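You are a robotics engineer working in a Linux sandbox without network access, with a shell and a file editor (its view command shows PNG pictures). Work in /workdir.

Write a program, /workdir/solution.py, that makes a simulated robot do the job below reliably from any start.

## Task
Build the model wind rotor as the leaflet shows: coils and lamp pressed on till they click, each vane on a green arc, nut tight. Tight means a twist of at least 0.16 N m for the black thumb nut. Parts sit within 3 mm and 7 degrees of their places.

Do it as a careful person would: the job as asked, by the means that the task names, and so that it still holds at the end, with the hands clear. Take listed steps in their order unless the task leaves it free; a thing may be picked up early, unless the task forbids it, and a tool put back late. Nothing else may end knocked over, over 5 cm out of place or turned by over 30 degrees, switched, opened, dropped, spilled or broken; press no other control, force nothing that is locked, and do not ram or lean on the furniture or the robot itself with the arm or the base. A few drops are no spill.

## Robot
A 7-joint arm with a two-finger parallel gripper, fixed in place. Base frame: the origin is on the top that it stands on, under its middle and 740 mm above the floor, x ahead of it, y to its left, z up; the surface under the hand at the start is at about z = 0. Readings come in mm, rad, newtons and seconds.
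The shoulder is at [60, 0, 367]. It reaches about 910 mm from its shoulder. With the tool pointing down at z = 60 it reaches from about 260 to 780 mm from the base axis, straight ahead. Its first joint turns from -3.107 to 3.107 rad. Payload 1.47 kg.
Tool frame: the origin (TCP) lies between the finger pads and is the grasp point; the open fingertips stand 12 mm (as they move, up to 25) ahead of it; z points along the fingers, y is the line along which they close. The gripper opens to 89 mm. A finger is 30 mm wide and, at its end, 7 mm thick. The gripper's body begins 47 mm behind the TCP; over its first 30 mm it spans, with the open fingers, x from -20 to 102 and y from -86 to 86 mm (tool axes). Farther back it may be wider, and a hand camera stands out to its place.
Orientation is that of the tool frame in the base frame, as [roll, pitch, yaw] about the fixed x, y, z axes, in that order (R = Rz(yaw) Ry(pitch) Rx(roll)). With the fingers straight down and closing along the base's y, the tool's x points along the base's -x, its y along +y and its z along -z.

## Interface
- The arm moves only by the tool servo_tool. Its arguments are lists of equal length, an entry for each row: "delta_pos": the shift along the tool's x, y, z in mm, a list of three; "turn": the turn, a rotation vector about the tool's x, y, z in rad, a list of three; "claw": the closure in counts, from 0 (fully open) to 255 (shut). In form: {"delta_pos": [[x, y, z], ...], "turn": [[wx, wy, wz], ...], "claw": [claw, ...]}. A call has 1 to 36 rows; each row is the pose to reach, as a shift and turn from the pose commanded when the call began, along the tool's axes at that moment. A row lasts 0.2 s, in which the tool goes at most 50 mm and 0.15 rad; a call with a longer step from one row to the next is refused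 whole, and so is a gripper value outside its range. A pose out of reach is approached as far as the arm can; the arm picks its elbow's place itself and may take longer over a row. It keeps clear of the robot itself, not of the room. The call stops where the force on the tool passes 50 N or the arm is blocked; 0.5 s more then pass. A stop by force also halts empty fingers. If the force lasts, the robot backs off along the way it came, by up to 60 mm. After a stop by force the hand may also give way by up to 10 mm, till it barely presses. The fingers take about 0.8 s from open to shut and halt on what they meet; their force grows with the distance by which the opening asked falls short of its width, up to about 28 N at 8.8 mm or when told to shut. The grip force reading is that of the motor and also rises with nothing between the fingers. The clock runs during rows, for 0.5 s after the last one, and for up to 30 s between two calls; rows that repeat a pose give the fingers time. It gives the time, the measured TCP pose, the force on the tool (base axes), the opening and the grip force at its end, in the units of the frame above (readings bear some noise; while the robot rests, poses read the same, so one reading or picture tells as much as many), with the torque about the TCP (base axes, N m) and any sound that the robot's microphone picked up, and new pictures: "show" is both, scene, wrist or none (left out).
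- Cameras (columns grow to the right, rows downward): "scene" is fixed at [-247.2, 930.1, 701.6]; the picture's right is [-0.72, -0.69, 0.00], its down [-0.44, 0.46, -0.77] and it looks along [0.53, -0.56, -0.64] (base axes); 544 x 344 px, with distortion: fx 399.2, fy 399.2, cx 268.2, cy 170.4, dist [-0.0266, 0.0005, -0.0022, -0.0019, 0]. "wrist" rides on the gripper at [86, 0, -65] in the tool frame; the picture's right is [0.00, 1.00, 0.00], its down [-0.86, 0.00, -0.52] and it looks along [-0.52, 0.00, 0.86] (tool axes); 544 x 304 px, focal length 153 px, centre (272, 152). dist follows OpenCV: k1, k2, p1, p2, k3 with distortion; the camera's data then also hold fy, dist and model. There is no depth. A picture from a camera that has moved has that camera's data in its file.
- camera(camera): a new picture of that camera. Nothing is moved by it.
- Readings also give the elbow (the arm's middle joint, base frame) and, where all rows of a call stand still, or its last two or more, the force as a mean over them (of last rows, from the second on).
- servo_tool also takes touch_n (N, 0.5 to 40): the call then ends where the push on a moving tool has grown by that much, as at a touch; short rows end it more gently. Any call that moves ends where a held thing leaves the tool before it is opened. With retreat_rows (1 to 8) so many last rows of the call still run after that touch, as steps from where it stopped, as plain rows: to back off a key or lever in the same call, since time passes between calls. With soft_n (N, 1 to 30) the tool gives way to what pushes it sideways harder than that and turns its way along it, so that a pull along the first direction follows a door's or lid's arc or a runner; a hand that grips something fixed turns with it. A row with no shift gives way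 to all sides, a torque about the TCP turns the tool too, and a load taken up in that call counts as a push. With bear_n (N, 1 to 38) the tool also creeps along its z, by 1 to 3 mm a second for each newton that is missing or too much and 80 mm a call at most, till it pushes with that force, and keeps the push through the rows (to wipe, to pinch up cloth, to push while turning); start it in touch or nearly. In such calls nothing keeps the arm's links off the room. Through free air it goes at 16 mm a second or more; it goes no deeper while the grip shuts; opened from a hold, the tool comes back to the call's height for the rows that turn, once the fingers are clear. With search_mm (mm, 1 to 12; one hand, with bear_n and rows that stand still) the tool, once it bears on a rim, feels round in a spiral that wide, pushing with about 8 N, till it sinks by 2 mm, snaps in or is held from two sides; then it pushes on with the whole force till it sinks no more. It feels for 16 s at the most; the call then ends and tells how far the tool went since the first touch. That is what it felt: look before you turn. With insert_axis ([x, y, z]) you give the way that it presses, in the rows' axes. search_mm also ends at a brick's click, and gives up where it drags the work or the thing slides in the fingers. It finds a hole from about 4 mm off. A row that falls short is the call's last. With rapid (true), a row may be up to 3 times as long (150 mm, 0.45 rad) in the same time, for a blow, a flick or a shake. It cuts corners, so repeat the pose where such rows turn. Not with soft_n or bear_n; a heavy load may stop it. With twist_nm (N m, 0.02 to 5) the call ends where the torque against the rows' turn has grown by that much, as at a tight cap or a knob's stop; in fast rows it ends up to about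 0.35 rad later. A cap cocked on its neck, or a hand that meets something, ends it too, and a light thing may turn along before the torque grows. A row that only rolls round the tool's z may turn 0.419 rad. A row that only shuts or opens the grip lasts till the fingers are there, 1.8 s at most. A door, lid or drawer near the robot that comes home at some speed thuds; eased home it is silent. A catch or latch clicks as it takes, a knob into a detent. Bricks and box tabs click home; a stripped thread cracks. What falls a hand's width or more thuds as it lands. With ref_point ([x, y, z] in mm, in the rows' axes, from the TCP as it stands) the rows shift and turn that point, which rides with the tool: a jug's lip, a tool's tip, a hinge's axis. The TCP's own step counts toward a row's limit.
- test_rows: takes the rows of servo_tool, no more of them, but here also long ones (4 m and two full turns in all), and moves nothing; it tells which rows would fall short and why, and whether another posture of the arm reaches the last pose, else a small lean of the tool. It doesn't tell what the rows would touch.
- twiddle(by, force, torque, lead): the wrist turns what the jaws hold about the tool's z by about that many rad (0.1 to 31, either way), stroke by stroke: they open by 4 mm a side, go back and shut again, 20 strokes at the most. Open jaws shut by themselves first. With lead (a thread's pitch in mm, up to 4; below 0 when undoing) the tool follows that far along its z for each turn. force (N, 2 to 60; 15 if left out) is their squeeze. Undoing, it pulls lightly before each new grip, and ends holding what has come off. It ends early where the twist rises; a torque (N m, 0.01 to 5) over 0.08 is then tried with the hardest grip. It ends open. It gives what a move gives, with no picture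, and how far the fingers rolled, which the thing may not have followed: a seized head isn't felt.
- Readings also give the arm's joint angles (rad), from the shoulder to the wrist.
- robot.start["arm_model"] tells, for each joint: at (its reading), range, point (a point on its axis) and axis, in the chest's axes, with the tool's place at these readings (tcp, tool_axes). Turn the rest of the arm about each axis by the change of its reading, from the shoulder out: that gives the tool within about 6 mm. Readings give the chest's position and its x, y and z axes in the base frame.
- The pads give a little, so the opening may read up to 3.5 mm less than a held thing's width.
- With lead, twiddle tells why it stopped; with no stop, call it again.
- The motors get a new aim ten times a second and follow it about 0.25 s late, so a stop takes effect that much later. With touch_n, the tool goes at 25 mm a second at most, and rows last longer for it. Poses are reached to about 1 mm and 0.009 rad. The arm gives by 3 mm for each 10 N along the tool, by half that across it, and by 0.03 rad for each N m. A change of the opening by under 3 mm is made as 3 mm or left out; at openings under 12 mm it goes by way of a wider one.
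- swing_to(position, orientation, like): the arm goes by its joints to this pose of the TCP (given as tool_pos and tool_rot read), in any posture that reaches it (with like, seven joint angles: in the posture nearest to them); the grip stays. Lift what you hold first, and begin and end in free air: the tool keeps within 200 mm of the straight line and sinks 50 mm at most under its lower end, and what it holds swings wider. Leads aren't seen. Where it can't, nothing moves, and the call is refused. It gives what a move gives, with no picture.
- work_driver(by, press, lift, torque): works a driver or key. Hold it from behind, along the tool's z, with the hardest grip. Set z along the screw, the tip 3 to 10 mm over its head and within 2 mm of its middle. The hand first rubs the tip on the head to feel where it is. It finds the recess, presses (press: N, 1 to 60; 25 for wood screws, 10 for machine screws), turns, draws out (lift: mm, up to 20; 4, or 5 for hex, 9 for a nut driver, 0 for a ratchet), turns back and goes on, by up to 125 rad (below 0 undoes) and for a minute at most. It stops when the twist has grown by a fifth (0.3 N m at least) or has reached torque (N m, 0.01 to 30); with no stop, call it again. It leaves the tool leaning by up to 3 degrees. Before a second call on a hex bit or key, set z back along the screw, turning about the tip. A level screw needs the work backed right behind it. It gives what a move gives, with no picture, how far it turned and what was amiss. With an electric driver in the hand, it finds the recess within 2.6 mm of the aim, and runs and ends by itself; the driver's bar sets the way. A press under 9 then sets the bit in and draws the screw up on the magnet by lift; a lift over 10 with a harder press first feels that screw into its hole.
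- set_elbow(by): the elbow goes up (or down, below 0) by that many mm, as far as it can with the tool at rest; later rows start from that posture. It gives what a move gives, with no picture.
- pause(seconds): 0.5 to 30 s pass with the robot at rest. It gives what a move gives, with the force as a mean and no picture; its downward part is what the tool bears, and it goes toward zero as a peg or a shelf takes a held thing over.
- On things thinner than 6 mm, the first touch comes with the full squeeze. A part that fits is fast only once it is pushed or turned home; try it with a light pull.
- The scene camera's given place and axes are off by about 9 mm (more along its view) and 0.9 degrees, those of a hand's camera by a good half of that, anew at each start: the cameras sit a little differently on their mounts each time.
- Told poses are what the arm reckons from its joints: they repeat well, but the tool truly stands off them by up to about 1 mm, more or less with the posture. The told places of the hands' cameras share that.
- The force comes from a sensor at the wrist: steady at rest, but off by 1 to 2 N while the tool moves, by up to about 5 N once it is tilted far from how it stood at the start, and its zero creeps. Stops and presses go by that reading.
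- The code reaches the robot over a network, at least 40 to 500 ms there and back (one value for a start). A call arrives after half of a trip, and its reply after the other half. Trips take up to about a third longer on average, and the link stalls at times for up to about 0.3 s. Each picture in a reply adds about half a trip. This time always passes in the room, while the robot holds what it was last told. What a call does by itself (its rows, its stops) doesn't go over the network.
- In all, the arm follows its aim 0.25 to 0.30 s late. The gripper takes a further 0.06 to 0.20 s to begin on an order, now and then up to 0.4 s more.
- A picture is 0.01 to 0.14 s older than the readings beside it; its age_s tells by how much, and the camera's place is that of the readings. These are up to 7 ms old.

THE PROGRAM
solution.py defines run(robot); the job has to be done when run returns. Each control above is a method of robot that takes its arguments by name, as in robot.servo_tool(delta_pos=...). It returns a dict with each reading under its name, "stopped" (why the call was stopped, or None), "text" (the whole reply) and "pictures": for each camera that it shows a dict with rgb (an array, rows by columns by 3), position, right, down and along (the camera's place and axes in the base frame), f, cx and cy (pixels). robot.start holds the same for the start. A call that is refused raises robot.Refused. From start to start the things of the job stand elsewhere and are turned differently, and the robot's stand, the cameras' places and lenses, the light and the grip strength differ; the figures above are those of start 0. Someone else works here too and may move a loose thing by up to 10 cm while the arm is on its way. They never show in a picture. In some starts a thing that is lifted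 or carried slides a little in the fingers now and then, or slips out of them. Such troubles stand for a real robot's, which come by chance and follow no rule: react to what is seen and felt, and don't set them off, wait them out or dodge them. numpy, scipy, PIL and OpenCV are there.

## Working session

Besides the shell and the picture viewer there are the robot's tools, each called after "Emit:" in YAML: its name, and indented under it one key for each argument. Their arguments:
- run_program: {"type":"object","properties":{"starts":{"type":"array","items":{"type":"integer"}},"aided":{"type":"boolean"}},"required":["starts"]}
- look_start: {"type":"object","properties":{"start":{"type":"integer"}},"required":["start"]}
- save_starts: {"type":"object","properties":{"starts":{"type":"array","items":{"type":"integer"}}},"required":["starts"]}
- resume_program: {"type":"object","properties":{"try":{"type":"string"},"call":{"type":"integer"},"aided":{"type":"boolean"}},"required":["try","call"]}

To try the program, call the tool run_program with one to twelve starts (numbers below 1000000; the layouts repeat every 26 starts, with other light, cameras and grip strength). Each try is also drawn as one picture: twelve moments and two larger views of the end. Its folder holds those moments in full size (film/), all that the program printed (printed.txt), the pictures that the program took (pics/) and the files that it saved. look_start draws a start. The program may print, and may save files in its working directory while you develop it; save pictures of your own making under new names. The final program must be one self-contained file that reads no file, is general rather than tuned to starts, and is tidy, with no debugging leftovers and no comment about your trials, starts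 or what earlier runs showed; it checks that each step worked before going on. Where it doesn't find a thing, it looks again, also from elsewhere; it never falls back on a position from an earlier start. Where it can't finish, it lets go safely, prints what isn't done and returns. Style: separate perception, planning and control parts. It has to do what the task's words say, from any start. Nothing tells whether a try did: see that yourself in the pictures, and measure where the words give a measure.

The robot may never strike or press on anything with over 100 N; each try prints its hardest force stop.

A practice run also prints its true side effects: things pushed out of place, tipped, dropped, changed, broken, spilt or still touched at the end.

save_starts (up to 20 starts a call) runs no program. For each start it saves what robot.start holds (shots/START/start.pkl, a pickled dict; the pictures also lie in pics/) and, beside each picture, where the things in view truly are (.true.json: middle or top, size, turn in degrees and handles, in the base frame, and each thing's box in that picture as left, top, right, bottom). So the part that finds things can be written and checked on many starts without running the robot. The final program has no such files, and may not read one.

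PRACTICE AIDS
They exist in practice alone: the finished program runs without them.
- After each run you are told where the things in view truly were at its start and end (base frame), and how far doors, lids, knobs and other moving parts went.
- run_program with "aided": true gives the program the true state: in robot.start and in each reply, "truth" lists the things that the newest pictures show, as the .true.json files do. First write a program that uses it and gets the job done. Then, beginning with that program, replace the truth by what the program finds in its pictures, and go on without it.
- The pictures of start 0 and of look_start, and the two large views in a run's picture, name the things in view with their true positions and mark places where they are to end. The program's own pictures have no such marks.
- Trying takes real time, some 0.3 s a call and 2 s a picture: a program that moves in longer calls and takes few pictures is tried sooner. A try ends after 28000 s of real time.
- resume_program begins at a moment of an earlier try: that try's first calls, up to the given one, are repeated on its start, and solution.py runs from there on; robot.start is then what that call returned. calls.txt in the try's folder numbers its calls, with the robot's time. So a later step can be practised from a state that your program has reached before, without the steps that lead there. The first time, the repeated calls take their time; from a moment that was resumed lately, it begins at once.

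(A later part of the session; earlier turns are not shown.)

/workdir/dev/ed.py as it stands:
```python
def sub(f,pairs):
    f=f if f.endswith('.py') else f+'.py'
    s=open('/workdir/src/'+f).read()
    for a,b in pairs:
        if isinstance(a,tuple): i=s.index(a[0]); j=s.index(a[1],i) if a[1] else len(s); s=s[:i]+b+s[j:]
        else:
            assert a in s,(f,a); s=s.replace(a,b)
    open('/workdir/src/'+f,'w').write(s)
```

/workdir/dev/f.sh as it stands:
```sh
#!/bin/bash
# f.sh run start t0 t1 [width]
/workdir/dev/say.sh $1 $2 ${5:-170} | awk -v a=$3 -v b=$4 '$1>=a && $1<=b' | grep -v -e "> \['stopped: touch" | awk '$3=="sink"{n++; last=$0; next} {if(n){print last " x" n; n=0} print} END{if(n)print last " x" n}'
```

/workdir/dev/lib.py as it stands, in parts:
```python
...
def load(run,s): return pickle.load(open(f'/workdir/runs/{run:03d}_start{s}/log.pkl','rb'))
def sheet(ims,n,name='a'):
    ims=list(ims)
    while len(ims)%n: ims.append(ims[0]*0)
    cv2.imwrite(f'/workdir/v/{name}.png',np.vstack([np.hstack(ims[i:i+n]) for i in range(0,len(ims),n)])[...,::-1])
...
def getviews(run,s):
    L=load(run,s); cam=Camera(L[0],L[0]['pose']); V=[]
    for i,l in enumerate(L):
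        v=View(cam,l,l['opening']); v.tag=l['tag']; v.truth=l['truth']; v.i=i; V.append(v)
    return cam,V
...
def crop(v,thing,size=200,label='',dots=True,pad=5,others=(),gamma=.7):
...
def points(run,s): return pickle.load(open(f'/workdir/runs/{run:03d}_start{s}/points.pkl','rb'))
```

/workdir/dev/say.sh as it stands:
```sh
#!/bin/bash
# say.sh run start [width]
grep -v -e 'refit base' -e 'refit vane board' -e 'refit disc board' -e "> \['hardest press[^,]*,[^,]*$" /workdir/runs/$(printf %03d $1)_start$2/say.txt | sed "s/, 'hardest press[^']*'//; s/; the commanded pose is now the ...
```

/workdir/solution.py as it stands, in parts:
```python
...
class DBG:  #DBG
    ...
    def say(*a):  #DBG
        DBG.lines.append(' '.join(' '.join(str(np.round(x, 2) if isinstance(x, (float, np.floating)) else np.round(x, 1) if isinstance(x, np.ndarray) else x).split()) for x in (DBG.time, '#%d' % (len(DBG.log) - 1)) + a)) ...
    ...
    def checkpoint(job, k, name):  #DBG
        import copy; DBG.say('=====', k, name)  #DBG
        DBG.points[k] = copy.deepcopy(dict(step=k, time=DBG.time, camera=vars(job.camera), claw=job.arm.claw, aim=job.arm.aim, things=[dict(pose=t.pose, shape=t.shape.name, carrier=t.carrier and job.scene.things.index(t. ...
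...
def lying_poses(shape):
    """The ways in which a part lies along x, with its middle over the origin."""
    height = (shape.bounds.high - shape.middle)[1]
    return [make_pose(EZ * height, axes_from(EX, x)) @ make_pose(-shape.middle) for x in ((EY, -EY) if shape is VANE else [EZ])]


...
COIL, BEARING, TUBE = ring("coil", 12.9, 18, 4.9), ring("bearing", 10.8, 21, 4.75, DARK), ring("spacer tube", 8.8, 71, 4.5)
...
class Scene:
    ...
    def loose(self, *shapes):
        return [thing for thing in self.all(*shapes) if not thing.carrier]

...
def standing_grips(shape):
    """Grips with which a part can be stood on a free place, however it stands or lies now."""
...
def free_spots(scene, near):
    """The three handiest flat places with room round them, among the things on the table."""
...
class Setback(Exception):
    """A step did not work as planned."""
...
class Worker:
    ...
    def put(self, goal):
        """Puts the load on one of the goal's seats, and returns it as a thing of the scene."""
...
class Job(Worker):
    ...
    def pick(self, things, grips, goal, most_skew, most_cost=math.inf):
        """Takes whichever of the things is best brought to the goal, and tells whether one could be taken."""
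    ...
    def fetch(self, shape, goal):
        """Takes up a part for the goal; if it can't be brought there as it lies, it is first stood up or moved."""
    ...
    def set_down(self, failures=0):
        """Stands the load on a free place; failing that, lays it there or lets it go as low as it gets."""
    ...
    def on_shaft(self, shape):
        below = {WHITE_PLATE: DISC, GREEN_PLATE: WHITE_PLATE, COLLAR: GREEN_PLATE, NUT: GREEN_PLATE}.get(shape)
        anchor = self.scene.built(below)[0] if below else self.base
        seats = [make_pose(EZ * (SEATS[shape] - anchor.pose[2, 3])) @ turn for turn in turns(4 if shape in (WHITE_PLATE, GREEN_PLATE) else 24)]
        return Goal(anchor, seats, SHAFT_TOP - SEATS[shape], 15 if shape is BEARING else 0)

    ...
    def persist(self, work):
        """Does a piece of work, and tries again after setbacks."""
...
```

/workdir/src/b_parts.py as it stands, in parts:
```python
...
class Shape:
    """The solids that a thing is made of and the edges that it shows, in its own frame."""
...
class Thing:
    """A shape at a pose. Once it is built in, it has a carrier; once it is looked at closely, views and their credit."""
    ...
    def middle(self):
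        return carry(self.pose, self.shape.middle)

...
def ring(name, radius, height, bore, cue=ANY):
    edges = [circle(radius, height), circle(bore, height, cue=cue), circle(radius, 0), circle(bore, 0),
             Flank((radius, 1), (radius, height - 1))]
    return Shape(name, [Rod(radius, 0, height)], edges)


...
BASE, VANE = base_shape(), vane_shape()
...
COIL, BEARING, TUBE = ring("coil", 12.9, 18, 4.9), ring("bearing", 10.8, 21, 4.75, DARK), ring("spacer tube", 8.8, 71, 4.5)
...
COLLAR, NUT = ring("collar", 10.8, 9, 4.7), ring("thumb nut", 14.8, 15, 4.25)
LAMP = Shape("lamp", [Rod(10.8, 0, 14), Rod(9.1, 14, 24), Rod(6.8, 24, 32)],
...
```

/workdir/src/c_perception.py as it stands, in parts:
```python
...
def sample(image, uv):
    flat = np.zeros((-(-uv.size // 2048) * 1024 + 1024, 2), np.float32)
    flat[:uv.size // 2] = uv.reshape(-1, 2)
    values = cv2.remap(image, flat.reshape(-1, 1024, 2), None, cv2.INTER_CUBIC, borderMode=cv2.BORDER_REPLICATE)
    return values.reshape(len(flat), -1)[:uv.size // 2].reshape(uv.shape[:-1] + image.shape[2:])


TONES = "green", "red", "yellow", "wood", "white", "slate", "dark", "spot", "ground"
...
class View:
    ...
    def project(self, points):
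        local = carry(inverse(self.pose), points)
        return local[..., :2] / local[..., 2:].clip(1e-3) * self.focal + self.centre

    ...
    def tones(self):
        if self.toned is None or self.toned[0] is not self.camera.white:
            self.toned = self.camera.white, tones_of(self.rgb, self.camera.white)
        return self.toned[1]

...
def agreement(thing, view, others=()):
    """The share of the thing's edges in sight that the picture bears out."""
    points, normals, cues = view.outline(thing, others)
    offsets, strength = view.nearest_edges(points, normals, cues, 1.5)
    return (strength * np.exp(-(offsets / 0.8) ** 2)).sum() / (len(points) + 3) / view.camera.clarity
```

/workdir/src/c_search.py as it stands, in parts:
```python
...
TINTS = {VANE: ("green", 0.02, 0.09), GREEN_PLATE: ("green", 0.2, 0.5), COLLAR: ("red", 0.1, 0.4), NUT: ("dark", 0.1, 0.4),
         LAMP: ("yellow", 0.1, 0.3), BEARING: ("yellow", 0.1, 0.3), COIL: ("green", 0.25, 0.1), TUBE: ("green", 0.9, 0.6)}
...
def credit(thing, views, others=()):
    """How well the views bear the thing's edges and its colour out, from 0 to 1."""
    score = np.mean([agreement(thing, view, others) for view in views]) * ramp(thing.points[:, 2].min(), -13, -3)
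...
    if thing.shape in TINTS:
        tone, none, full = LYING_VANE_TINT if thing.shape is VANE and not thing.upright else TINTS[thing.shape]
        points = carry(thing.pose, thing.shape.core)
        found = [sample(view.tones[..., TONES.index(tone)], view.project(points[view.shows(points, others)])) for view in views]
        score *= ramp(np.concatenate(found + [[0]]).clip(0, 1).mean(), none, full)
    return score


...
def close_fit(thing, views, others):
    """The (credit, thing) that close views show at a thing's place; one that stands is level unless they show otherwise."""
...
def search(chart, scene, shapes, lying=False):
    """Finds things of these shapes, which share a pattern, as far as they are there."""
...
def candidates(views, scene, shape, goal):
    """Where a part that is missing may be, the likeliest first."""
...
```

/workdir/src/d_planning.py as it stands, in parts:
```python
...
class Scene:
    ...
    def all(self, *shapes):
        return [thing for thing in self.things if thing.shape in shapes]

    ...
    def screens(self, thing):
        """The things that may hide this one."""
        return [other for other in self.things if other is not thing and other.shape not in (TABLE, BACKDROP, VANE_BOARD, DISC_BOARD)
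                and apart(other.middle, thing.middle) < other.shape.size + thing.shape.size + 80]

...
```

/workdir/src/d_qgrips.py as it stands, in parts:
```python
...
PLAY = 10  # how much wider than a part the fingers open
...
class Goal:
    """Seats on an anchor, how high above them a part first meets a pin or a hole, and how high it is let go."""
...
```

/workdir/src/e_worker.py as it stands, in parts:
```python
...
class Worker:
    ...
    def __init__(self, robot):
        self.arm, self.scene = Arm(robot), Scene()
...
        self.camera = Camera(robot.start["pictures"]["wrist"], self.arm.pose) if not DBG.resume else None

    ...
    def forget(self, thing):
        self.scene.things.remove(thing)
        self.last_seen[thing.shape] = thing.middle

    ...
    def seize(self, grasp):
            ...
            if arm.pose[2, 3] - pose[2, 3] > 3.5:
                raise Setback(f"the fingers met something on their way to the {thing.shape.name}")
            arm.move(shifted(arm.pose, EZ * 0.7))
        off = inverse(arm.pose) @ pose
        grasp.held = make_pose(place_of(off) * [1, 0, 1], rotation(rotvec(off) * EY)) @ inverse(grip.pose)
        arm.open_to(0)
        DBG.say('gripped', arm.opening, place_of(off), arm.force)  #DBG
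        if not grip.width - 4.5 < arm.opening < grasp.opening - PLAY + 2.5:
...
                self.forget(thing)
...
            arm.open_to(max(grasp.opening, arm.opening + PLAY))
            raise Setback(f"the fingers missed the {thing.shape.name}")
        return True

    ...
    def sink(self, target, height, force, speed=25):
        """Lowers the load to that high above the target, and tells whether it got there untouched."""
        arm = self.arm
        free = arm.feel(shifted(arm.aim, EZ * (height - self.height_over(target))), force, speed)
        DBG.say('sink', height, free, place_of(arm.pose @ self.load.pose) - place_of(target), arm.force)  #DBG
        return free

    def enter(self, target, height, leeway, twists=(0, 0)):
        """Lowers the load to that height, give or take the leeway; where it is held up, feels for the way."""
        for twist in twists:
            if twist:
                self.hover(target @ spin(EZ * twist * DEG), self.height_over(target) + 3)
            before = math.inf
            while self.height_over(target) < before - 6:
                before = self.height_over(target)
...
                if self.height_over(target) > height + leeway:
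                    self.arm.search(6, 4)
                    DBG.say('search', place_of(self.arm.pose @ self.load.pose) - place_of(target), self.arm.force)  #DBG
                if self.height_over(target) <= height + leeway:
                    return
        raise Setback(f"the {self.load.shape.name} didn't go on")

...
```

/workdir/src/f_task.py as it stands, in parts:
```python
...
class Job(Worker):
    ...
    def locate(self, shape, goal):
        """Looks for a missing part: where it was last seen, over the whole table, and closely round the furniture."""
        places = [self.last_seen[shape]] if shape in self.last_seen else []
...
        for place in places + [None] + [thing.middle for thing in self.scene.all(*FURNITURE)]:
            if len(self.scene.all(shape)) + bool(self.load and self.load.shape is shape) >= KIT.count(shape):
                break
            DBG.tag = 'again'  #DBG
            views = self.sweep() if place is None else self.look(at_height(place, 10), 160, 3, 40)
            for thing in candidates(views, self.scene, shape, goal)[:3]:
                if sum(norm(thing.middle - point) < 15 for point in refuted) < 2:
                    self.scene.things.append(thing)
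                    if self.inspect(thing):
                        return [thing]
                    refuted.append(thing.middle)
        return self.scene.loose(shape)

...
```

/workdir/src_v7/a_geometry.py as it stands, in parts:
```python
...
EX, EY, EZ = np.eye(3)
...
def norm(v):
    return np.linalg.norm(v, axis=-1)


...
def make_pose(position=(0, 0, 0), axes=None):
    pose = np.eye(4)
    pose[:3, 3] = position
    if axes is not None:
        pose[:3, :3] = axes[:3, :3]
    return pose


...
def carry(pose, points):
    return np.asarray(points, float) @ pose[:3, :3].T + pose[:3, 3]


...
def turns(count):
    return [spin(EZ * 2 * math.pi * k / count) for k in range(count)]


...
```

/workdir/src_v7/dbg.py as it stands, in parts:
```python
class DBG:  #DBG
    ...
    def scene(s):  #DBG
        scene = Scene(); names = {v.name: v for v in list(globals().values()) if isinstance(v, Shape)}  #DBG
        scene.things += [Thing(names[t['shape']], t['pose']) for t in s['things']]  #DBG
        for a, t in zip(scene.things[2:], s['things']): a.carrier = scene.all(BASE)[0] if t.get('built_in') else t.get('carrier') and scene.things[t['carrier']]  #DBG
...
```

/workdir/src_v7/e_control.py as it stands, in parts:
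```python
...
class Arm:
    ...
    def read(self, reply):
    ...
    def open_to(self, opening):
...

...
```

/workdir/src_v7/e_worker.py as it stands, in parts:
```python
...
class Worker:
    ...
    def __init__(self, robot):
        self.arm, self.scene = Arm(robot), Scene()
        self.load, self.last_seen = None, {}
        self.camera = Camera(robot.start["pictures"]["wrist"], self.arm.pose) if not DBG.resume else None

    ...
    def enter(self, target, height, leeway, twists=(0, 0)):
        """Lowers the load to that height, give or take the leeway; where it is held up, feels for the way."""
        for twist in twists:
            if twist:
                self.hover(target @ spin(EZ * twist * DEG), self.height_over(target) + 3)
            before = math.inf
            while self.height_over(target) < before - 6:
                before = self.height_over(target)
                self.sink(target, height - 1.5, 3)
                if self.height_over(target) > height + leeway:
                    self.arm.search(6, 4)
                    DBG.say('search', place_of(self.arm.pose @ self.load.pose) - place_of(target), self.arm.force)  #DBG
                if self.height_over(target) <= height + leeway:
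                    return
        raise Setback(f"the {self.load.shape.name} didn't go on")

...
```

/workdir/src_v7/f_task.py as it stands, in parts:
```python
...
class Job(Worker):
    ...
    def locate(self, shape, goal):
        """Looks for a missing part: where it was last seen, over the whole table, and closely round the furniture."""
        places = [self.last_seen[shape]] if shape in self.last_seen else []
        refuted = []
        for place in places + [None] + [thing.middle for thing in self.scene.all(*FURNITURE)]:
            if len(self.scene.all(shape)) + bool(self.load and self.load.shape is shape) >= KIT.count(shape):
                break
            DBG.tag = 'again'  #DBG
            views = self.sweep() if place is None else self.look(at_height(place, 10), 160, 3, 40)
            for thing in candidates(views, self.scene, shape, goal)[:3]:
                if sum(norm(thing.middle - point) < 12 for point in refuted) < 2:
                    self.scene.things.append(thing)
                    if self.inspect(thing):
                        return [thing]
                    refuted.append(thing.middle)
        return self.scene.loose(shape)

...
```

View /workdir/v/a.png

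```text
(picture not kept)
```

```bash
cd /workdir && python3 - <<'E'
exec(open('/workdir/dev/ed.py').read())
sub('b_parts',[('''COLLAR, NUT = ring(''','''TUBE_ENDS = Shape("tube's ends", TUBE.solids, TUBE.edges[:4])
COLLAR, NUT = ring(''')])
sub('c_search',[('''    if thing.shape in TINTS:
''','''    if thing.shape is TUBE and not thing.upright:  # any two parallel lines would pass for its sides
        score = min(score, 1.3 * credit(Thing(TUBE_ENDS, thing.pose), views, others))
    if thing.shape in TINTS:
''')])
sub('e_worker',[("self.load, self.last_seen = None, {}","self.load, self.last_seen, self.phantoms = None, {}, []"),
('''            arm.open_to(max(grasp.opening, arm.opening + PLAY))
''','''            if arm.opening < grip.width / 2:
                self.forget(thing)
                self.phantoms.append(thing.middle)
            arm.open_to(max(grasp.opening, arm.opening + PLAY))
'''),
("self.sink(target, height - 1.5, 3)","self.sink(target, height - 1.5, 3, 25 if before > height + 30 else 10)")])
sub('f_task',[("        refuted = []\n","        refuted = list(self.phantoms)\n"),("norm(thing.middle - point) < 12 for point in refuted","norm(thing.middle - point) < 15 for point in refuted")])
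E
grep -h "spacer tube" runs/0[12]*_start*/say.txt | grep "tilt [6-9][0-9]$" | head -5 | cut -c1-150
cat > /tmp/t6.py <<'E'
exec(open('/workdir/dev/lib.py').read())
cam,V=getviews(28,117); P=points(28,117); vars(cam).update(P[1]['camera']); L=load(28,117)
sc=DBG.scene(P[1]); sc.things=[t for t in sc.things if t.shape is not TUBE]
for i in (24,94,104,109,114,119,124):
    ph=Thing(TUBE,L[i]['thing']); s,seen=close_fit(ph,V[i-1:i+1],sc.screens(ph)); print(i,round(credit(ph,V[i-1:i+1]),2),round(s,2),seen.middle,seen.upright)
g=Goal(sc.all(BASE)[0],[make_pose(EZ*71)@t for t in turns(24)],114)
candidates(V[20:23],sc,TUBE,g); print(DBG.lines[-1])
print([(t.middle.round(),t.upright) for t in candidates(V[20:23],sc,TUBE,g)])
E
OMP_NUM_THREADS=1 timeout 500 python3 /tmp/t6.py
```

```text
24 0.26 0.29 [351.3  -20.72   8.22] False
94 0.32 0.35 [352.11 -15.94  20.62] False
104 0.24 0.29 [351.91 -21.15   6.73] False
109 0.2 0.25 [346.5  -20.8   19.88] False
114 0.21 0.25 [358.57 -23.53  21.25] False
119 0.21 0.17 [348.86 -26.55   8.21] False
124 0.16 0.23 [365.43 -27.53  11.81] False
0 #-1 candidates [ 429 -308 35]U 0.47 [ 429 -308 35]U 0.47 [235 -84 21] 0.44 [ 214 -111 21] 0.41
[(array([ 429., -308.,   35.]), np.True_), (array([235., -84.,  21.]), np.False_), (array([ 214., -111.,   21.]), np.False_), (array([355., -16.,   9.]), np.False_), (array([ 303., -216.,   23.]), np.False_), (array([ 352., -275.,   15.]), np.False_), (array([ 317., -146.,   15.]), np.False_), (array([418., -36.,  15.]), np.False_), (array([ 327., -172.,   15.]), np.False_)]
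```

```bash
cd /workdir && cat build.sh; grep -l "DBG.trial" dev/*.py | head; cat $(grep -l "DBG.trial" dev/*.py | head -1) | head -40; sed -n 1,60p dev/mock.py | cut -c1-220
```

```text
#!/bin/bash
# build.sh : debug build;  build.sh RUN START STEP : resume build (prints the call number);  build.sh final
cd /workdir
L="src/a_geometry.py src/dbg.py $(ls src/[b-z]_*.py)"
if [ "$1" = final ]; then cat ${L/src\/dbg.py/} | grep -v '#DBG' | sed 's/ if not DBG.resume else None//' > solution.py
else cat $L > solution.py
  if [ -n "$3" ]; then python3 dev/resume.py "$@"; fi
fi
python3 -c "import solution" && wc -l solution.py
import os
# flow/planning test with a kinematic stand-in for the robot and perception stubbed out
exec(open('/workdir/dev/lib.py').read())
NM={v.name:v for v in list(globals().values()) if isinstance(v,Shape)}
class Mock:
    class Refused(Exception): pass
    def __init__(s):
        st=pickle.load(open('/workdir/shots/0/start.pkl','rb')); s.start=st; s.T=make_pose(st['tool_pos'],Rotation.from_euler('xyz',st['tool_rot']).as_matrix()); s.o=89; s.t=0; s.n=0
        s.pic=st['pictures']['wrist']; s.mount=inverse(s.T)@told_pose(s.pic); s.w=0
    def rep(s,text=''):
        s.n+=1; q=posture(s.T)
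        return {'time':round(s.t,1),'tool_pos':place_of(s.T),'tool_rot':Rotation.from_matrix(s.T[:3,:3]).as_euler('xyz'),'ft_force':[0,0,0],'torque':[0,0,0],'opening':s.o,'joint angles':np.zeros(7) if q is None else q,'t
    def servo_tool(s,delta_pos,turn,claw,**k):
        if sys._getframe(5).f_code.co_name=='start_nut' and k.get('touch_n')==3 and delta_pos[-1][2]<-3: return s.rep()
        s.T=s.T@make_pose(delta_pos[-1],rotation(turn[-1])); s.t+=.2*len(claw)+.8
        f=sys._getframe(); 
        while f and f.f_code.co_name not in('seize','press'): f=f.f_back
        if claw[-1]<255: s.w=0
        elif f and f.f_code.co_name=='seize': s.w=f.f_locals['grip'].width
        s.o=max(s.w,90*(1-claw[-1]/255)); return s.rep('heard: snap' if f and f.f_code.co_name=='press' else '')
    def test_rows(s,**k): return {}
    def twiddle(s,**k): s.T=shifted(s.T,-EZ*6); return dict(s.rep(),stopped='torque asked',**{'fingers rolled':40})
    def pause(s,**k): return s.rep()
    def swing_to(s,position,orientation,like): s.T=make_pose(position,Rotation.from_euler('xyz',orientation).as_matrix()); s.t+=2; return s.rep()
    def camera(s,camera):
        P=s.T@s.mount; return {'pictures':{'wrist':dict(s.pic,position=P[:3,3],right=P[:3,0],down=P[:3,1],along=P[:3,2])}}
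def fit(*a,**k): pass
def agreement(*a): return .8
def credit(*a): return .8
def calibrate(*a): return True
def face_base(*a): pass
def held_pose(h,*a): return h.pose
def take_white(*a): pass
def settle(shape,poses,*a,**k): return .8,Thing(shape,poses[0])
def close_fit(thing,*a): return (.8 if thing in sys._getframe(2).f_locals["scene"].things else .6),Thing(thing.shape,thing.pose)
def candidates(*a): return []
def track(*a): return None
def rotor_turn(*a): return np.eye(4)
def find_leaflet(v,sc): return [t for t in WORLD if t.shape is LEAFLET][0]
def take_stock(v,sc,w,*a): sc.things+=[Thing(t.shape,t.pose) for t in WORLD if t.shape in w and not sc.all(t.shape)]
def one(s):
    global WORLD
    import signal; signal.signal(signal.SIGALRM,lambda *a:(_ for _ in ()).throw(TimeoutError())); signal.alarm(int(os.environ.get("T",150)))
    WORLD=W[s]; DBG.lines.clear(); DBG.log.clear(); m=Mock(); t=time.time(); DBG.save=lambda:0
    import io,contextlib; o=io.StringIO()
    with contextlib.redirect_stdout(o):
        try: run(m)
        except TimeoutError: print('TIMEOUT')
    pickle.dump(DBG.points,open(f'/tmp/mock{s}.pkl','wb')); DBG.points={}
    signal.alarm(0); open(f'/tmp/mock{s}.txt','w').write('\n'.join(DBG.lines))
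    print(s,'cpu %.0f sim %.0f calls %d pics %d noroute %d'%(time.time()-t,m.t,m.n,len(DBG.log),sum('no route' in l for l in DBG.lines)),' | '.join(o.getvalue().split('\n'))[:300],flush=True)
W=worlds()
if __name__=='__main__':
    from multiprocessing import Pool
    with Pool(2) as p: p.map(one,[int(a) for a in sys.argv[1:]] or sorted(W),1)
```

```bash
cd /workdir && cat > dev/drill.py <<'E'


def _trial(job):
    for k, shape in enumerate((TUBE, BEARING)):
        DBG.checkpoint(job, 1 + 2 * k, 'lay ' + shape.name)

        def lay():
            if not job.load:
                thing = job.scene.loose(shape)[0]
                seats = [spot @ turn @ lying_poses(shape)[0] @ roll for spot in free_spots(job.scene, thing.middle) for turn in turns(8) for roll in turns(2)]
                if not job.pick([thing], standing_grips(shape), Goal(job.scene.table, seats, 6, 6), 0):
                    raise Setback('no way to lay')
            job.forget(job.put(job.load.goal))

        def back():
            job.fetch(shape, job.on_shaft(shape))
            DBG.say('FETCHED', shape.name)
            job.set_down()

        try:
            job.persist(lay)
            DBG.checkpoint(job, 2 + 2 * k, 'back ' + shape.name)
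            job.persist(back)
        except Setback as why:
            print('drill', shape.name, why)


DBG.trial = _trial
E
./build.sh; cat dev/drill.py >> solution.py; python3 -c "import solution"
```

```text
2545 solution.py
```

Emit:
run_program:
  starts: [117,113,115,120]
  aided: true

```text
start 117: the program ran to its end; ended at 710 s after 381 calls; force stops 0; side effects: none; picture: runs/029_start117/film.png
truly, at the start (base frame, mm): rotor base middle [306.0, 75.0, 92.0], turned 171.0 degrees; brass bearing middle [271.0, 524.0, 17.0], turned -159.0 degrees; black magnet disc middle [315.0, -233.0, 20.0], turned -90.0 degrees; white rotor plate middle [239.0, -110.0, 15.0], turned -90.0 degrees; green rotor plate middle [391.0, -110.0, 15.0], turned -90.0 degrees; spacer tube middle [431.0, -309.0, 35.0], turned 179.0 degrees; red collar middle [265.0, 475.0, 11.0], turned -90.0 degrees; rotor vane middle [475.0, 450.0, 15.0], turned 162.0 degrees; rotor vane middle [278.0, 415.0, 16.0], turned -104.0 degrees; rotor vane middle [417.0, 559.0, 18.0], turned -83.0 degrees; rotor vane middle [438.0, 225.0, 10.0], turned 12.0 degrees; copper coil middle [69.0, 451.0, 9.0], turned -48.0 degrees; copper coil middle [7.0, 476.0, 9.0], turned 17.0 degrees; copper coil middle [196.0, 294.0, 9.0], turned 169.0 degrees; copper coil middle [98.0, 335.0, 9.0], turned 175.0 degrees; yellow signal lamp middle [438.0, 334.0, 16.0], turned -163.0 degrees
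truly, at the end (base frame, mm): rotor base middle [306.0, 75.0, 92.0], turned 171.0 degrees; brass bearing middle [80.0, -251.0, 11.0], turned -68.0 degrees; black magnet disc middle [315.0, -233.0, 20.0], turned -90.0 degrees; white rotor plate middle [239.0, -110.0, 15.0], turned -90.0 degrees; green rotor plate middle [391.0, -110.0, 15.0], turned -90.0 degrees; spacer tube middle [110.0, 502.0, 35.0], turned -67.0 degrees; red collar middle [267.0, 470.0, 11.0], turned -89.0 degrees; rotor vane middle [476.0, 450.0, 15.0], turned 163.0 degrees; rotor vane middle [281.0, 410.0, 16.0], turned -102.0 degrees; rotor vane middle [417.0, 557.0, 18.0], turned -82.0 degrees; rotor vane middle [438.0, 225.0, 10.0], turned 12.0 degrees; copper coil middle [69.0, 451.0, 9.0], turned -48.0 degrees; copper coil middle [7.0, 476.0, 9.0], turned 17.0 degrees; copper coil middle [196.0, 291.0, 9.0], turned 162.0 degrees; copper coil middle [98.0, 335.0, 9.0], turned 175.0 degrees; yellow signal lamp middle [442.0, 333.0, 16.0], turned -162.0 degrees
Not built in: lamp, coil, coil, coil, coil, bearing, magnet disc, white plate, spacer tube, vane, vane, vane, vane, green plate, collar, thumb nut.

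start 113: the program ran to its end; ended at 514 s after 287 calls; force stops 0; side effects: none; picture: runs/029_start113/film.png
truly, at the start (base frame, mm): rotor base middle [346.0, 57.0, 92.0], turned 48.0 degrees; brass bearing middle [265.0, 485.0, 17.0], turned -90.0 degrees; black magnet disc middle [284.0, -313.0, 20.0], turned -86.0 degrees; white rotor plate middle [199.0, -195.0, 15.0], turned -86.0 degrees; green rotor plate middle [351.0, -185.0, 15.0], turned -86.0 degrees; spacer tube middle [409.0, -321.0, 41.0], turned 45.0 degrees; red collar middle [265.0, 425.0, 11.0], turned -90.0 degrees; rotor vane middle [462.0, 524.0, 15.0], turned 71.0 degrees; rotor vane middle [316.0, 381.0, 16.0], turned -64.0 degrees; rotor vane middle [359.0, 514.0, 18.0], turned 67.0 degrees; rotor vane middle [343.0, 275.0, 18.0], turned 106.0 degrees; copper coil middle [125.0, 414.0, 9.0], turned 73.0 degrees; copper coil middle [118.0, 518.0, 9.0], turned -179.0 degrees; copper coil middle [67.0, 305.0, 9.0], turned 11.0 degrees; copper coil middle [180.0, 372.0, 15.0], turned -83.0 degrees; yellow signal lamp middle [238.0, 232.0, 10.0], turned 34.0 degrees
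truly, at the end (base frame, mm): rotor base middle [346.0, 57.0, 92.0], turned 48.0 degrees; brass bearing middle [35.0, 381.0, 11.0], turned -79.0 degrees; green rotor plate middle [351.0, -185.0, 15.0], turned -86.0 degrees; spacer tube middle [66.0, -310.0, 35.0], turned 9.0 degrees; red collar middle [265.0, 425.0, 11.0], turned -90.0 degrees; rotor vane middle [462.0, 524.0, 15.0], turned 71.0 degrees; rotor vane middle [316.0, 381.0, 16.0], turned -64.0 degrees; rotor vane middle [359.0, 514.0, 18.0], turned 67.0 degrees; rotor vane middle [343.0, 275.0, 18.0], turned 106.0 degrees; copper coil middle [125.0, 414.0, 9.0], turned 73.0 degrees; copper coil middle [118.0, 518.0, 9.0], turned -179.0 degrees; copper coil middle [67.0, 305.0, 9.0], turned 11.0 degrees; copper coil middle [180.0, 372.0, 15.0], turned -83.0 degrees; yellow signal lamp middle [238.0, 232.0, 10.0], turned 34.0 degrees; black thumb nut middle [404.0, 235.0, 8.0], turned -129.0 degrees; vane board middle [315.0, 395.0, 7.0], turned -90.0 degrees
Not built in: lamp, coil, coil, coil, coil, bearing, magnet disc, white plate, spacer tube, vane, vane, vane, vane, green plate, collar, thumb nut.

start 115: the program ran to its end; ended at 366 s after 220 calls; force stops 0; side effects: none; picture: runs/029_start115/film.png
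truly, at the start (base frame, mm): rotor base middle [313.0, -180.0, 92.0], turned -153.0 degrees; brass bearing middle [530.0, 155.0, 17.0], turned -135.0 degrees; black magnet disc middle [17.0, -417.0, 20.0], turned -130.0 degrees; white rotor plate middle [38.0, -274.0, 15.0], turned -130.0 degrees; green rotor plate middle [154.0, -371.0, 15.0], turned -130.0 degrees; spacer tube middle [98.0, -488.0, 41.0], turned -27.0 degrees; red collar middle [488.0, 113.0, 11.0], turned -135.0 degrees; rotor vane middle [597.0, -83.0, 15.0], turned 150.0 degrees; rotor vane middle [413.0, 7.0, 18.0], turned 103.0 degrees; rotor vane middle [665.0, 119.0, 15.0], turned -93.0 degrees; rotor vane middle [496.0, -149.0, 17.0], turned 155.0 degrees; copper coil middle [418.0, 101.0, 15.0], turned 159.0 degrees; copper coil middle [394.0, 245.0, 9.0], turned 34.0 degrees; copper coil middle [341.0, 86.0, 15.0], turned -21.0 degrees; copper coil middle [319.0, 25.0, 9.0], turned -157.0 degrees; yellow signal lamp middle [420.0, -75.0, 10.0], turned -143.0 degrees
truly, at the end (base frame, mm): rotor base middle [313.0, -180.0, 92.0], turned -153.0 degrees; brass bearing middle [487.0, 186.0, 17.0], turned -127.0 degrees; black magnet disc middle [17.0, -417.0, 20.0], turned -130.0 degrees; white rotor plate middle [38.0, -274.0, 15.0], turned -130.0 degrees; green rotor plate middle [154.0, -371.0, 15.0], turned -130.0 degrees; spacer tube middle [300.0, 183.0, 35.0], turned -73.0 degrees; red collar middle [488.0, 113.0, 11.0], turned -135.0 degrees; rotor vane middle [597.0, -83.0, 15.0], turned 150.0 degrees; rotor vane middle [413.0, 7.0, 18.0], turned 103.0 degrees; rotor vane middle [665.0, 119.0, 15.0], turned -93.0 degrees; rotor vane middle [496.0, -149.0, 17.0], turned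 155.0 degrees; copper coil middle [418.0, 101.0, 15.0], turned 159.0 degrees; copper coil middle [394.0, 245.0, 9.0], turned 34.0 degrees; copper coil middle [341.0, 86.0, 15.0], turned -21.0 degrees; copper coil middle [319.0, 25.0, 9.0], turned -157.0 degrees; yellow signal lamp middle [420.0, -75.0, 10.0], turned -143.0 degrees
Not built in: lamp, coil, coil, coil, coil, bearing, magnet disc, white plate, spacer tube, vane, vane, vane, vane, green plate, collar, thumb nut.

start 120: the program ran to its end; ended at 394 s after 264 calls; force stops 0; side effects: none; picture: runs/029_start120/film.png
truly, at the start (base frame, mm): rotor base middle [257.0, 56.0, 92.0], turned 157.0 degrees; brass bearing middle [215.0, 435.0, 17.0], turned -90.0 degrees; black magnet disc middle [230.0, -335.0, 20.0], turned -87.0 degrees; white rotor plate middle [147.0, -217.0, 15.0], turned -87.0 degrees; green rotor plate middle [299.0, -208.0, 15.0], turned -87.0 degrees; spacer tube middle [395.0, -319.0, 35.0], turned -35.0 degrees; red collar middle [215.0, 375.0, 11.0], turned -90.0 degrees; rotor vane middle [357.0, 470.0, 18.0], turned 107.0 degrees; rotor vane middle [250.0, 210.0, 13.0], turned -87.0 degrees; rotor vane middle [413.0, 329.0, 20.0], turned -152.0 degrees; rotor vane middle [335.0, 360.0, 20.0], turned 124.0 degrees; copper coil middle [20.0, 367.0, 9.0], turned 77.0 degrees; copper coil middle [129.0, 449.0, 15.0], turned -20.0 degrees; copper coil middle [155.0, 253.0, 15.0], turned 152.0 degrees; copper coil middle [24.0, 255.0, 9.0], turned -15.0 degrees; yellow signal lamp middle [215.0, 255.0, 23.0], turned 90.0 degrees
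truly, at the end (base frame, mm): 
Not built in: lamp, coil, coil, coil, coil, bearing, magnet disc, white plate, spacer tube, vane, vane, vane, vane, green plate, collar, thumb nut.
```

```bash
cd /workdir; ./build.sh; for s in 117 113 115 120; do echo "== $s"; dev/f.sh 29 $s 100 2000 150 | grep -E "=====|SETBACK|candidates|inspect|FETCHED|STOPPED|touched|pull" | head -40; done
```

```text
2545 solution.py
== 117
137 #19 inspect spacer tube -> spacer tube 0.62 [430 -308.1 33.1] [2.6 -6 -2.4] level ERR[-1 0.9 -1.9] tilt 0
137 #19 ===== 0 clear
137 #19 ===== 1 lay spacer tube
187 #21 ===== 2 back spacer tube
203 #24 candidates [112 -267 9] 0.64 [110 -266 9] 0.48 [108 -267 9] 0.48 [79 -90 9] 0.32
225 #26 inspect spacer tube -> spacer tube 0.55 [113.2 -267.1 8.9] [0.7 -0.5 0.1]  ERR[0.2 0.9 0.9] tilt 90
285 #30 inspect spacer tube -> spacer tube 0.32 [109.8 500.1 35.5] [-0.2 0.1 -0 ] level ERR[-1.2 -0.9 0.5] tilt 0
297 #33 candidates [110 500 35]U 0.50 [110 500 35]U 0.50 [195 569 15] 0.48 [270 408 15] 0.40
318 #35 inspect spacer tube -> spacer tube 0.41 [109.8 500.3 35.5] [-0.6 0.5 -0 ] level ERR[-1.2 -0.7 0.5] tilt 0
318 #35 SETBACK a part was not where it had been
338 #39 inspect spacer tube -> spacer tube 0.32 [109.6 500.1 35.5] [-1.2 0.2 0 ] level ERR[-1.4 -0.9 0.5] tilt 0
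353 #42 candidates [195 569 15] 0.51 [194 331 15] 0.42 [110 500 36]U 0.41 [110 500 36]U 0.41
374 #44 inspect spacer tube -> spacer tube 0.53 [194.6 570 9.6] [-0 1.5 -5.3]  ERR[83.6 69 -25.4] tilt 0
374 #44 SETBACK a part was not where it had been
396 #48 inspect spacer tube -> spacer tube 0.39 [201.7 570.2 10.8] [5.4 0.3 -2.1]  ERR[90.7 69.2 -24.2] tilt 0
416 #49 SETBACK the fingers missed the spacer tube
438 #54 candidates [406 498 15] 0.44 [411 498 15] 0.44 [209 367 42]U 0.37 [110 501 36]U 0.37
459 #56 inspect spacer tube -> spacer tube 0.31 [408.3 494.8 11.3] [2.4 -3.3 -3.5]  ERR[297.3 -6.2 -23.7] tilt 0
468 #58 inspect spacer tube -> spacer tube 0.06 [204.6 367.6 41.5] [-4.3 0.5 -0 ] level ERR[93.6 -133.4 6.5] tilt 0
478 #60 inspect spacer tube -> spacer tube 0.36 [110.1 499.8 35.5] [0.6 -0.9 -0 ] level ERR[-0.9 -1.2 0.5] tilt 0
500 #61 FETCHED spacer tube
516 #62 ===== 3 lay bearing
527 #64 inspect bearing -> bearing 0.68 [270.7 518.1 16.5] [-0.1 0.7 -0 ] level ERR[-1.3 -0.9 -0.5] tilt 0
576 #66 ===== 4 back bearing
592 #69 candidates [37 394 10] 0.67 [39 394 10]U 0.48 [39 394 10] 0.44 [38 394 10] 0.43
606 #71 inspect bearing -> bearing 0.58 [36.7 393.1 8.7] [0.1 -0.7 -1.5]  ERR[-0.3 -1.9 -1.3] tilt 90
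631 #72 touched [-0.1 -0.6 0.1] [-0.2 -0.7 1.1]
673 #75 inspect bearing -> bearing 0.71 [80.1 -251 10.5] [0.1 -1 0 ] level ERR[-0.9 1 -0.5] tilt 180
691 #76 FETCHED bearing
705 #77 ===== 17 end
709 #77 ===== 17 end
== 113
128 #19 inspect spacer tube -> spacer tube 0.67 [408.8 -321.2 41.5] [0.4 -0.3 0 ] level ERR[-0.2 -0.2 0.5] tilt 0
128 #19 ===== 0 clear
128 #19 ===== 1 lay spacer tube
176 #21 ===== 2 back spacer tube
191 #24 candidates [69 -309 9] 0.52 [67 -309 9] 0.46 [195 -176 21] 0.44 [190 -178 21] 0.44
213 #26 inspect spacer tube -> spacer tube 0.52 [68.4 -308.5 8.1] [-0.2 0.4 -0.7]  ERR[-0.6 0.5 0.1] tilt 90
270 #30 inspect spacer tube -> spacer tube 0.58 [32.9 383.1 35.5] [-2.1 3.1 0 ] level ERR[-0.1 0.1 0.5] tilt 0
288 #31 FETCHED spacer tube
313 #32 ===== 3 lay bearing
333 #34 inspect bearing -> bearing 0.71 [264.6 485 16.5] [0.2 -0.2 0 ] level ERR[-0.4 -0 -0.5] tilt 0
383 #36 ===== 4 back bearing
398 #39 candidates [34 381 10] 0.68 [37 382 10] 0.47 [36 381 10]U 0.45 [25 382 10] 0.37
411 #41 inspect bearing -> bearing 0.66 [35 381.3 9.2] [0.6 -0.2 -1.1]  ERR[0 0.3 -0.8] tilt 90
430 #42 touched [0.3 -0.1 -1.6] [-0.4 -2.9 1.3]
470 #45 inspect bearing -> bearing 0.74 [214.6 468.7 16.5] [-0.4 -1.3 0 ] level ERR[-0.4 -0.3 -0.5] tilt 0
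490 #46 FETCHED bearing
507 #47 ===== 17 end
513 #47 ===== 17 end
== 115
124 #19 inspect spacer tube -> spacer tube 0.57 [97.8 -487.9 41.5] [0.3 -0.4 0 ] level ERR[-0.2 0.1 0.5] tilt 0
124 #19 ===== 0 clear
124 #19 ===== 1 lay spacer tube
172 #21 ===== 2 back spacer tube
185 #24 candidates [286 248 9] 0.57 [367 31 15] 0.51 [335 56 15] 0.44 [333 54 15] 0.44
204 #26 inspect spacer tube -> spacer tube 0.5 [286 247.6 13 ] [-0.2 0 4.2]  ERR[-4 3.6 5 ] tilt 90
220 #27 touched [-0.5 0.2 -0 ] [-0.5 0.1 0.6]
224 #27 FETCHED spacer tube
242 #28 ===== 3 lay bearing
251 #30 inspect bearing -> bearing 0.75 [529.9 155.1 16.5] [-0.1 -0.2 0 ] level ERR[-0.1 0.1 -0.5] tilt 0
291 #32 ===== 4 back bearing
306 #35 candidates [484 201 16] 0.72 [484 200 16] 0.59 [485 200 16]U 0.42 [476 209 16] 0.37
319 #37 inspect bearing -> bearing 0.68 [483.9 200.3 14.7] [-0.1 -0.4 -1.6]  ERR[-0.1 -0.7 -1.3] tilt 90
334 #38 touched [-0.1 -0.3 1.6] [0.7 -1.1 0.3]
338 #38 FETCHED bearing
360 #39 ===== 17 end
365 #39 ===== 17 end
== 120
106 #19 inspect spacer tube -> spacer tube 0.53 [396.1 -319.9 35.5] [1 -0.7 0 ] level ERR[1.1 -0.9 0.5] tilt 0
106 #19 ===== 0 clear
106 #19 ===== 1 lay spacer tube
145 #21 ===== 2 back spacer tube
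157 #24 candidates [19 -325 9] 0.65 [15 -325 9] 0.59 [17 -325 9] 0.49 [142 -193 21] 0.47
177 #26 inspect spacer tube -> spacer tube 0.63 [13.9 -324.6 11.3] [-5.3 0.4 2.5]  ERR[-5.1 -0.6 3.3] tilt 90
192 #27 touched [0 0.4 -1.1] [0.3 0.2 -0.7]
196 #27 FETCHED spacer tube
217 #28 ===== 3 lay bearing
233 #30 inspect bearing -> bearing 0.79 [214.6 435.5 16.5] [-0.4 0.4 -0 ] level 
273 #32 ===== 4 back bearing
286 #35 candidates [70 426 10]U 0.53 [71 426 10] 0.53 [71 426 10] 0.52 [84 426 10] 0.24
297 #37 inspect bearing -> bearing 0.64 [69.2 425.5 7.8] [-0.5 -0.7 -2.7]  
311 #38 touched [0.3 -0.8 1.6] [1.3 -1.7 -0.1]
344 #41 inspect bearing -> bearing 0.63 [-56 -222.1 10.5] [-1 -2.1 -0 ] level 
359 #42 FETCHED bearing
389 #43 ===== 17 end
394 #43 ===== 17 end
```

```bash
cd /workdir; cat > /tmp/t7.py <<'E'
exec(open('/workdir/dev/lib.py').read()); import re
ims=[]
for run,s in [(29,117),(29,113),(29,115),(29,120),(28,117),(28,118),(28,119),(28,114)]:
    cam,V=getviews(run,s); P=points(run,s); vars(cam).update(P[1]['camera']); L=load(run,s)
    for l in open(f'/workdir/runs/{run:03d}_start{s}/say.txt'):
        if 'inspect spacer' in l:
            i=int(l.split()[1][1:]); t=Thing(TUBE,L[i]['thing']); vs=V[i-1:i+1]
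            e=[float(x) for x in re.search(r'ERR\[(.*?)\]',l).group(1).split()]; real=norm(e)<12
            whole=np.mean([agreement(t,v) for v in vs]); ends=credit(Thing(TUBE_ENDS,t.pose),vs)
            pts=carry(t.pose,TUBE.core); ton=np.mean([[sample(v.tones[...,k],v.project(pts)).mean() for k in range(9)] for v in vs],0)
            print(run,s,i,'REAL' if real else 'phan','U' if t.upright else 'L','%.2f %.2f'%(whole,ends),dict((n,int(100*x)) for n,x in zip(TONES,ton) if x>.12))
            if run==29 and (not t.upright or whole<.4): ims.append(crop(vs[0],t,250,'%d#%d %s'%(s,i,real),pad=10))
sheet(ims[:12],6)
E
OMP_NUM_THREADS=1 timeout 500 python3 /tmp/t7.py
```

```text
29 117 19 REAL U 0.62 0.58 {'wood': 20, 'dark': 28, 'spot': 64, 'ground': 46}
29 117 26 REAL L 0.55 0.55 {'white': 23, 'dark': 19, 'spot': 70}
29 117 30 REAL U 0.32 0.43 {'slate': 26, 'spot': 34, 'ground': 57}
29 117 35 REAL U 0.41 0.43 {'slate': 18, 'spot': 42, 'ground': 54}
29 117 39 REAL U 0.32 0.43 {'slate': 23, 'dark': 13, 'spot': 29, 'ground': 60}
29 117 44 phan L 0.53 0.44 {'wood': 100, 'ground': 99}
29 117 48 phan L 0.49 0.30 {'wood': 100, 'ground': 100}
29 117 56 phan L 0.36 0.50 {'wood': 98, 'ground': 99}
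29 117 58 phan U 0.06 0.08 {'wood': 100, 'ground': 100}
29 117 60 REAL U 0.36 0.44 {'slate': 22, 'spot': 38, 'ground': 56}
29 113 19 REAL U 0.67 0.67 {'wood': 51, 'dark': 36, 'spot': 43, 'ground': 56}
29 113 26 REAL L 0.52 0.55 {'white': 19, 'dark': 30, 'spot': 67, 'ground': 19}
29 113 30 REAL U 0.58 0.65 {'slate': 27, 'dark': 17, 'spot': 54, 'ground': 49}
29 115 19 REAL U 0.57 0.58 {'wood': 44, 'white': 25, 'dark': 12, 'spot': 52, 'ground': 40}
29 115 26 REAL L 0.50 0.41 {'white': 12, 'slate': 31, 'dark': 16, 'spot': 62, 'ground': 30}
29 120 19 REAL U 0.53 0.53 {'dark': 34, 'spot': 30, 'ground': 59}
29 120 26 REAL L 0.63 0.50 {'white': 16, 'slate': 18, 'dark': 18, 'spot': 79}
28 117 19 phan U 0.11 0.07 {'dark': 15, 'ground': 86}
28 117 24 phan L 0.44 0.20 {'spot': 29, 'ground': 51}
28 117 94 phan L 0.51 0.24 {'spot': 13, 'ground': 76}
28 117 104 phan L 0.41 0.18 {'spot': 14, 'ground': 90}
28 117 109 phan L 0.41 0.16 {'ground': 100}
28 117 114 phan L 0.41 0.17 {'ground': 100}
28 117 119 phan L 0.39 0.16 {'spot': 12, 'ground': 99}
28 117 124 phan L 0.37 0.12 {'spot': 14, 'ground': 100}
28 117 129 phan L 0.43 0.18 {'spot': 14, 'ground': 100}
28 117 134 phan L 0.42 0.18 {'ground': 99}
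28 117 139 phan L 0.38 0.17 {'ground': 100}
28 117 144 phan L 0.43 0.18 {'ground': 98}
28 117 149 phan L 0.42 0.16 {'spot': 15, 'ground': 100}
28 117 154 phan L 0.42 0.16 {'ground': 99}
28 118 19 REAL U 0.54 0.66 {'wood': 44, 'dark': 38, 'spot': 56, 'ground': 42}
28 118 108 REAL U 0.50 0.59 {'wood': 43, 'white': 22, 'dark': 24, 'spot': 54, 'ground': 42}
28 119 19 REAL U 0.64 0.67 {'wood': 48, 'dark': 32, 'spot': 44, 'ground': 60}
28 119 69 REAL U 0.64 0.67 {'wood': 47, 'dark': 33, 'spot': 44, 'ground': 58}
28 114 19 REAL U 0.50 0.47 {'wood': 42, 'dark': 32, 'spot': 45, 'ground': 58}
28 114 69 REAL U 0.55 0.53 {'wood': 44, 'dark': 38, 'spot': 41, 'ground': 55}
```

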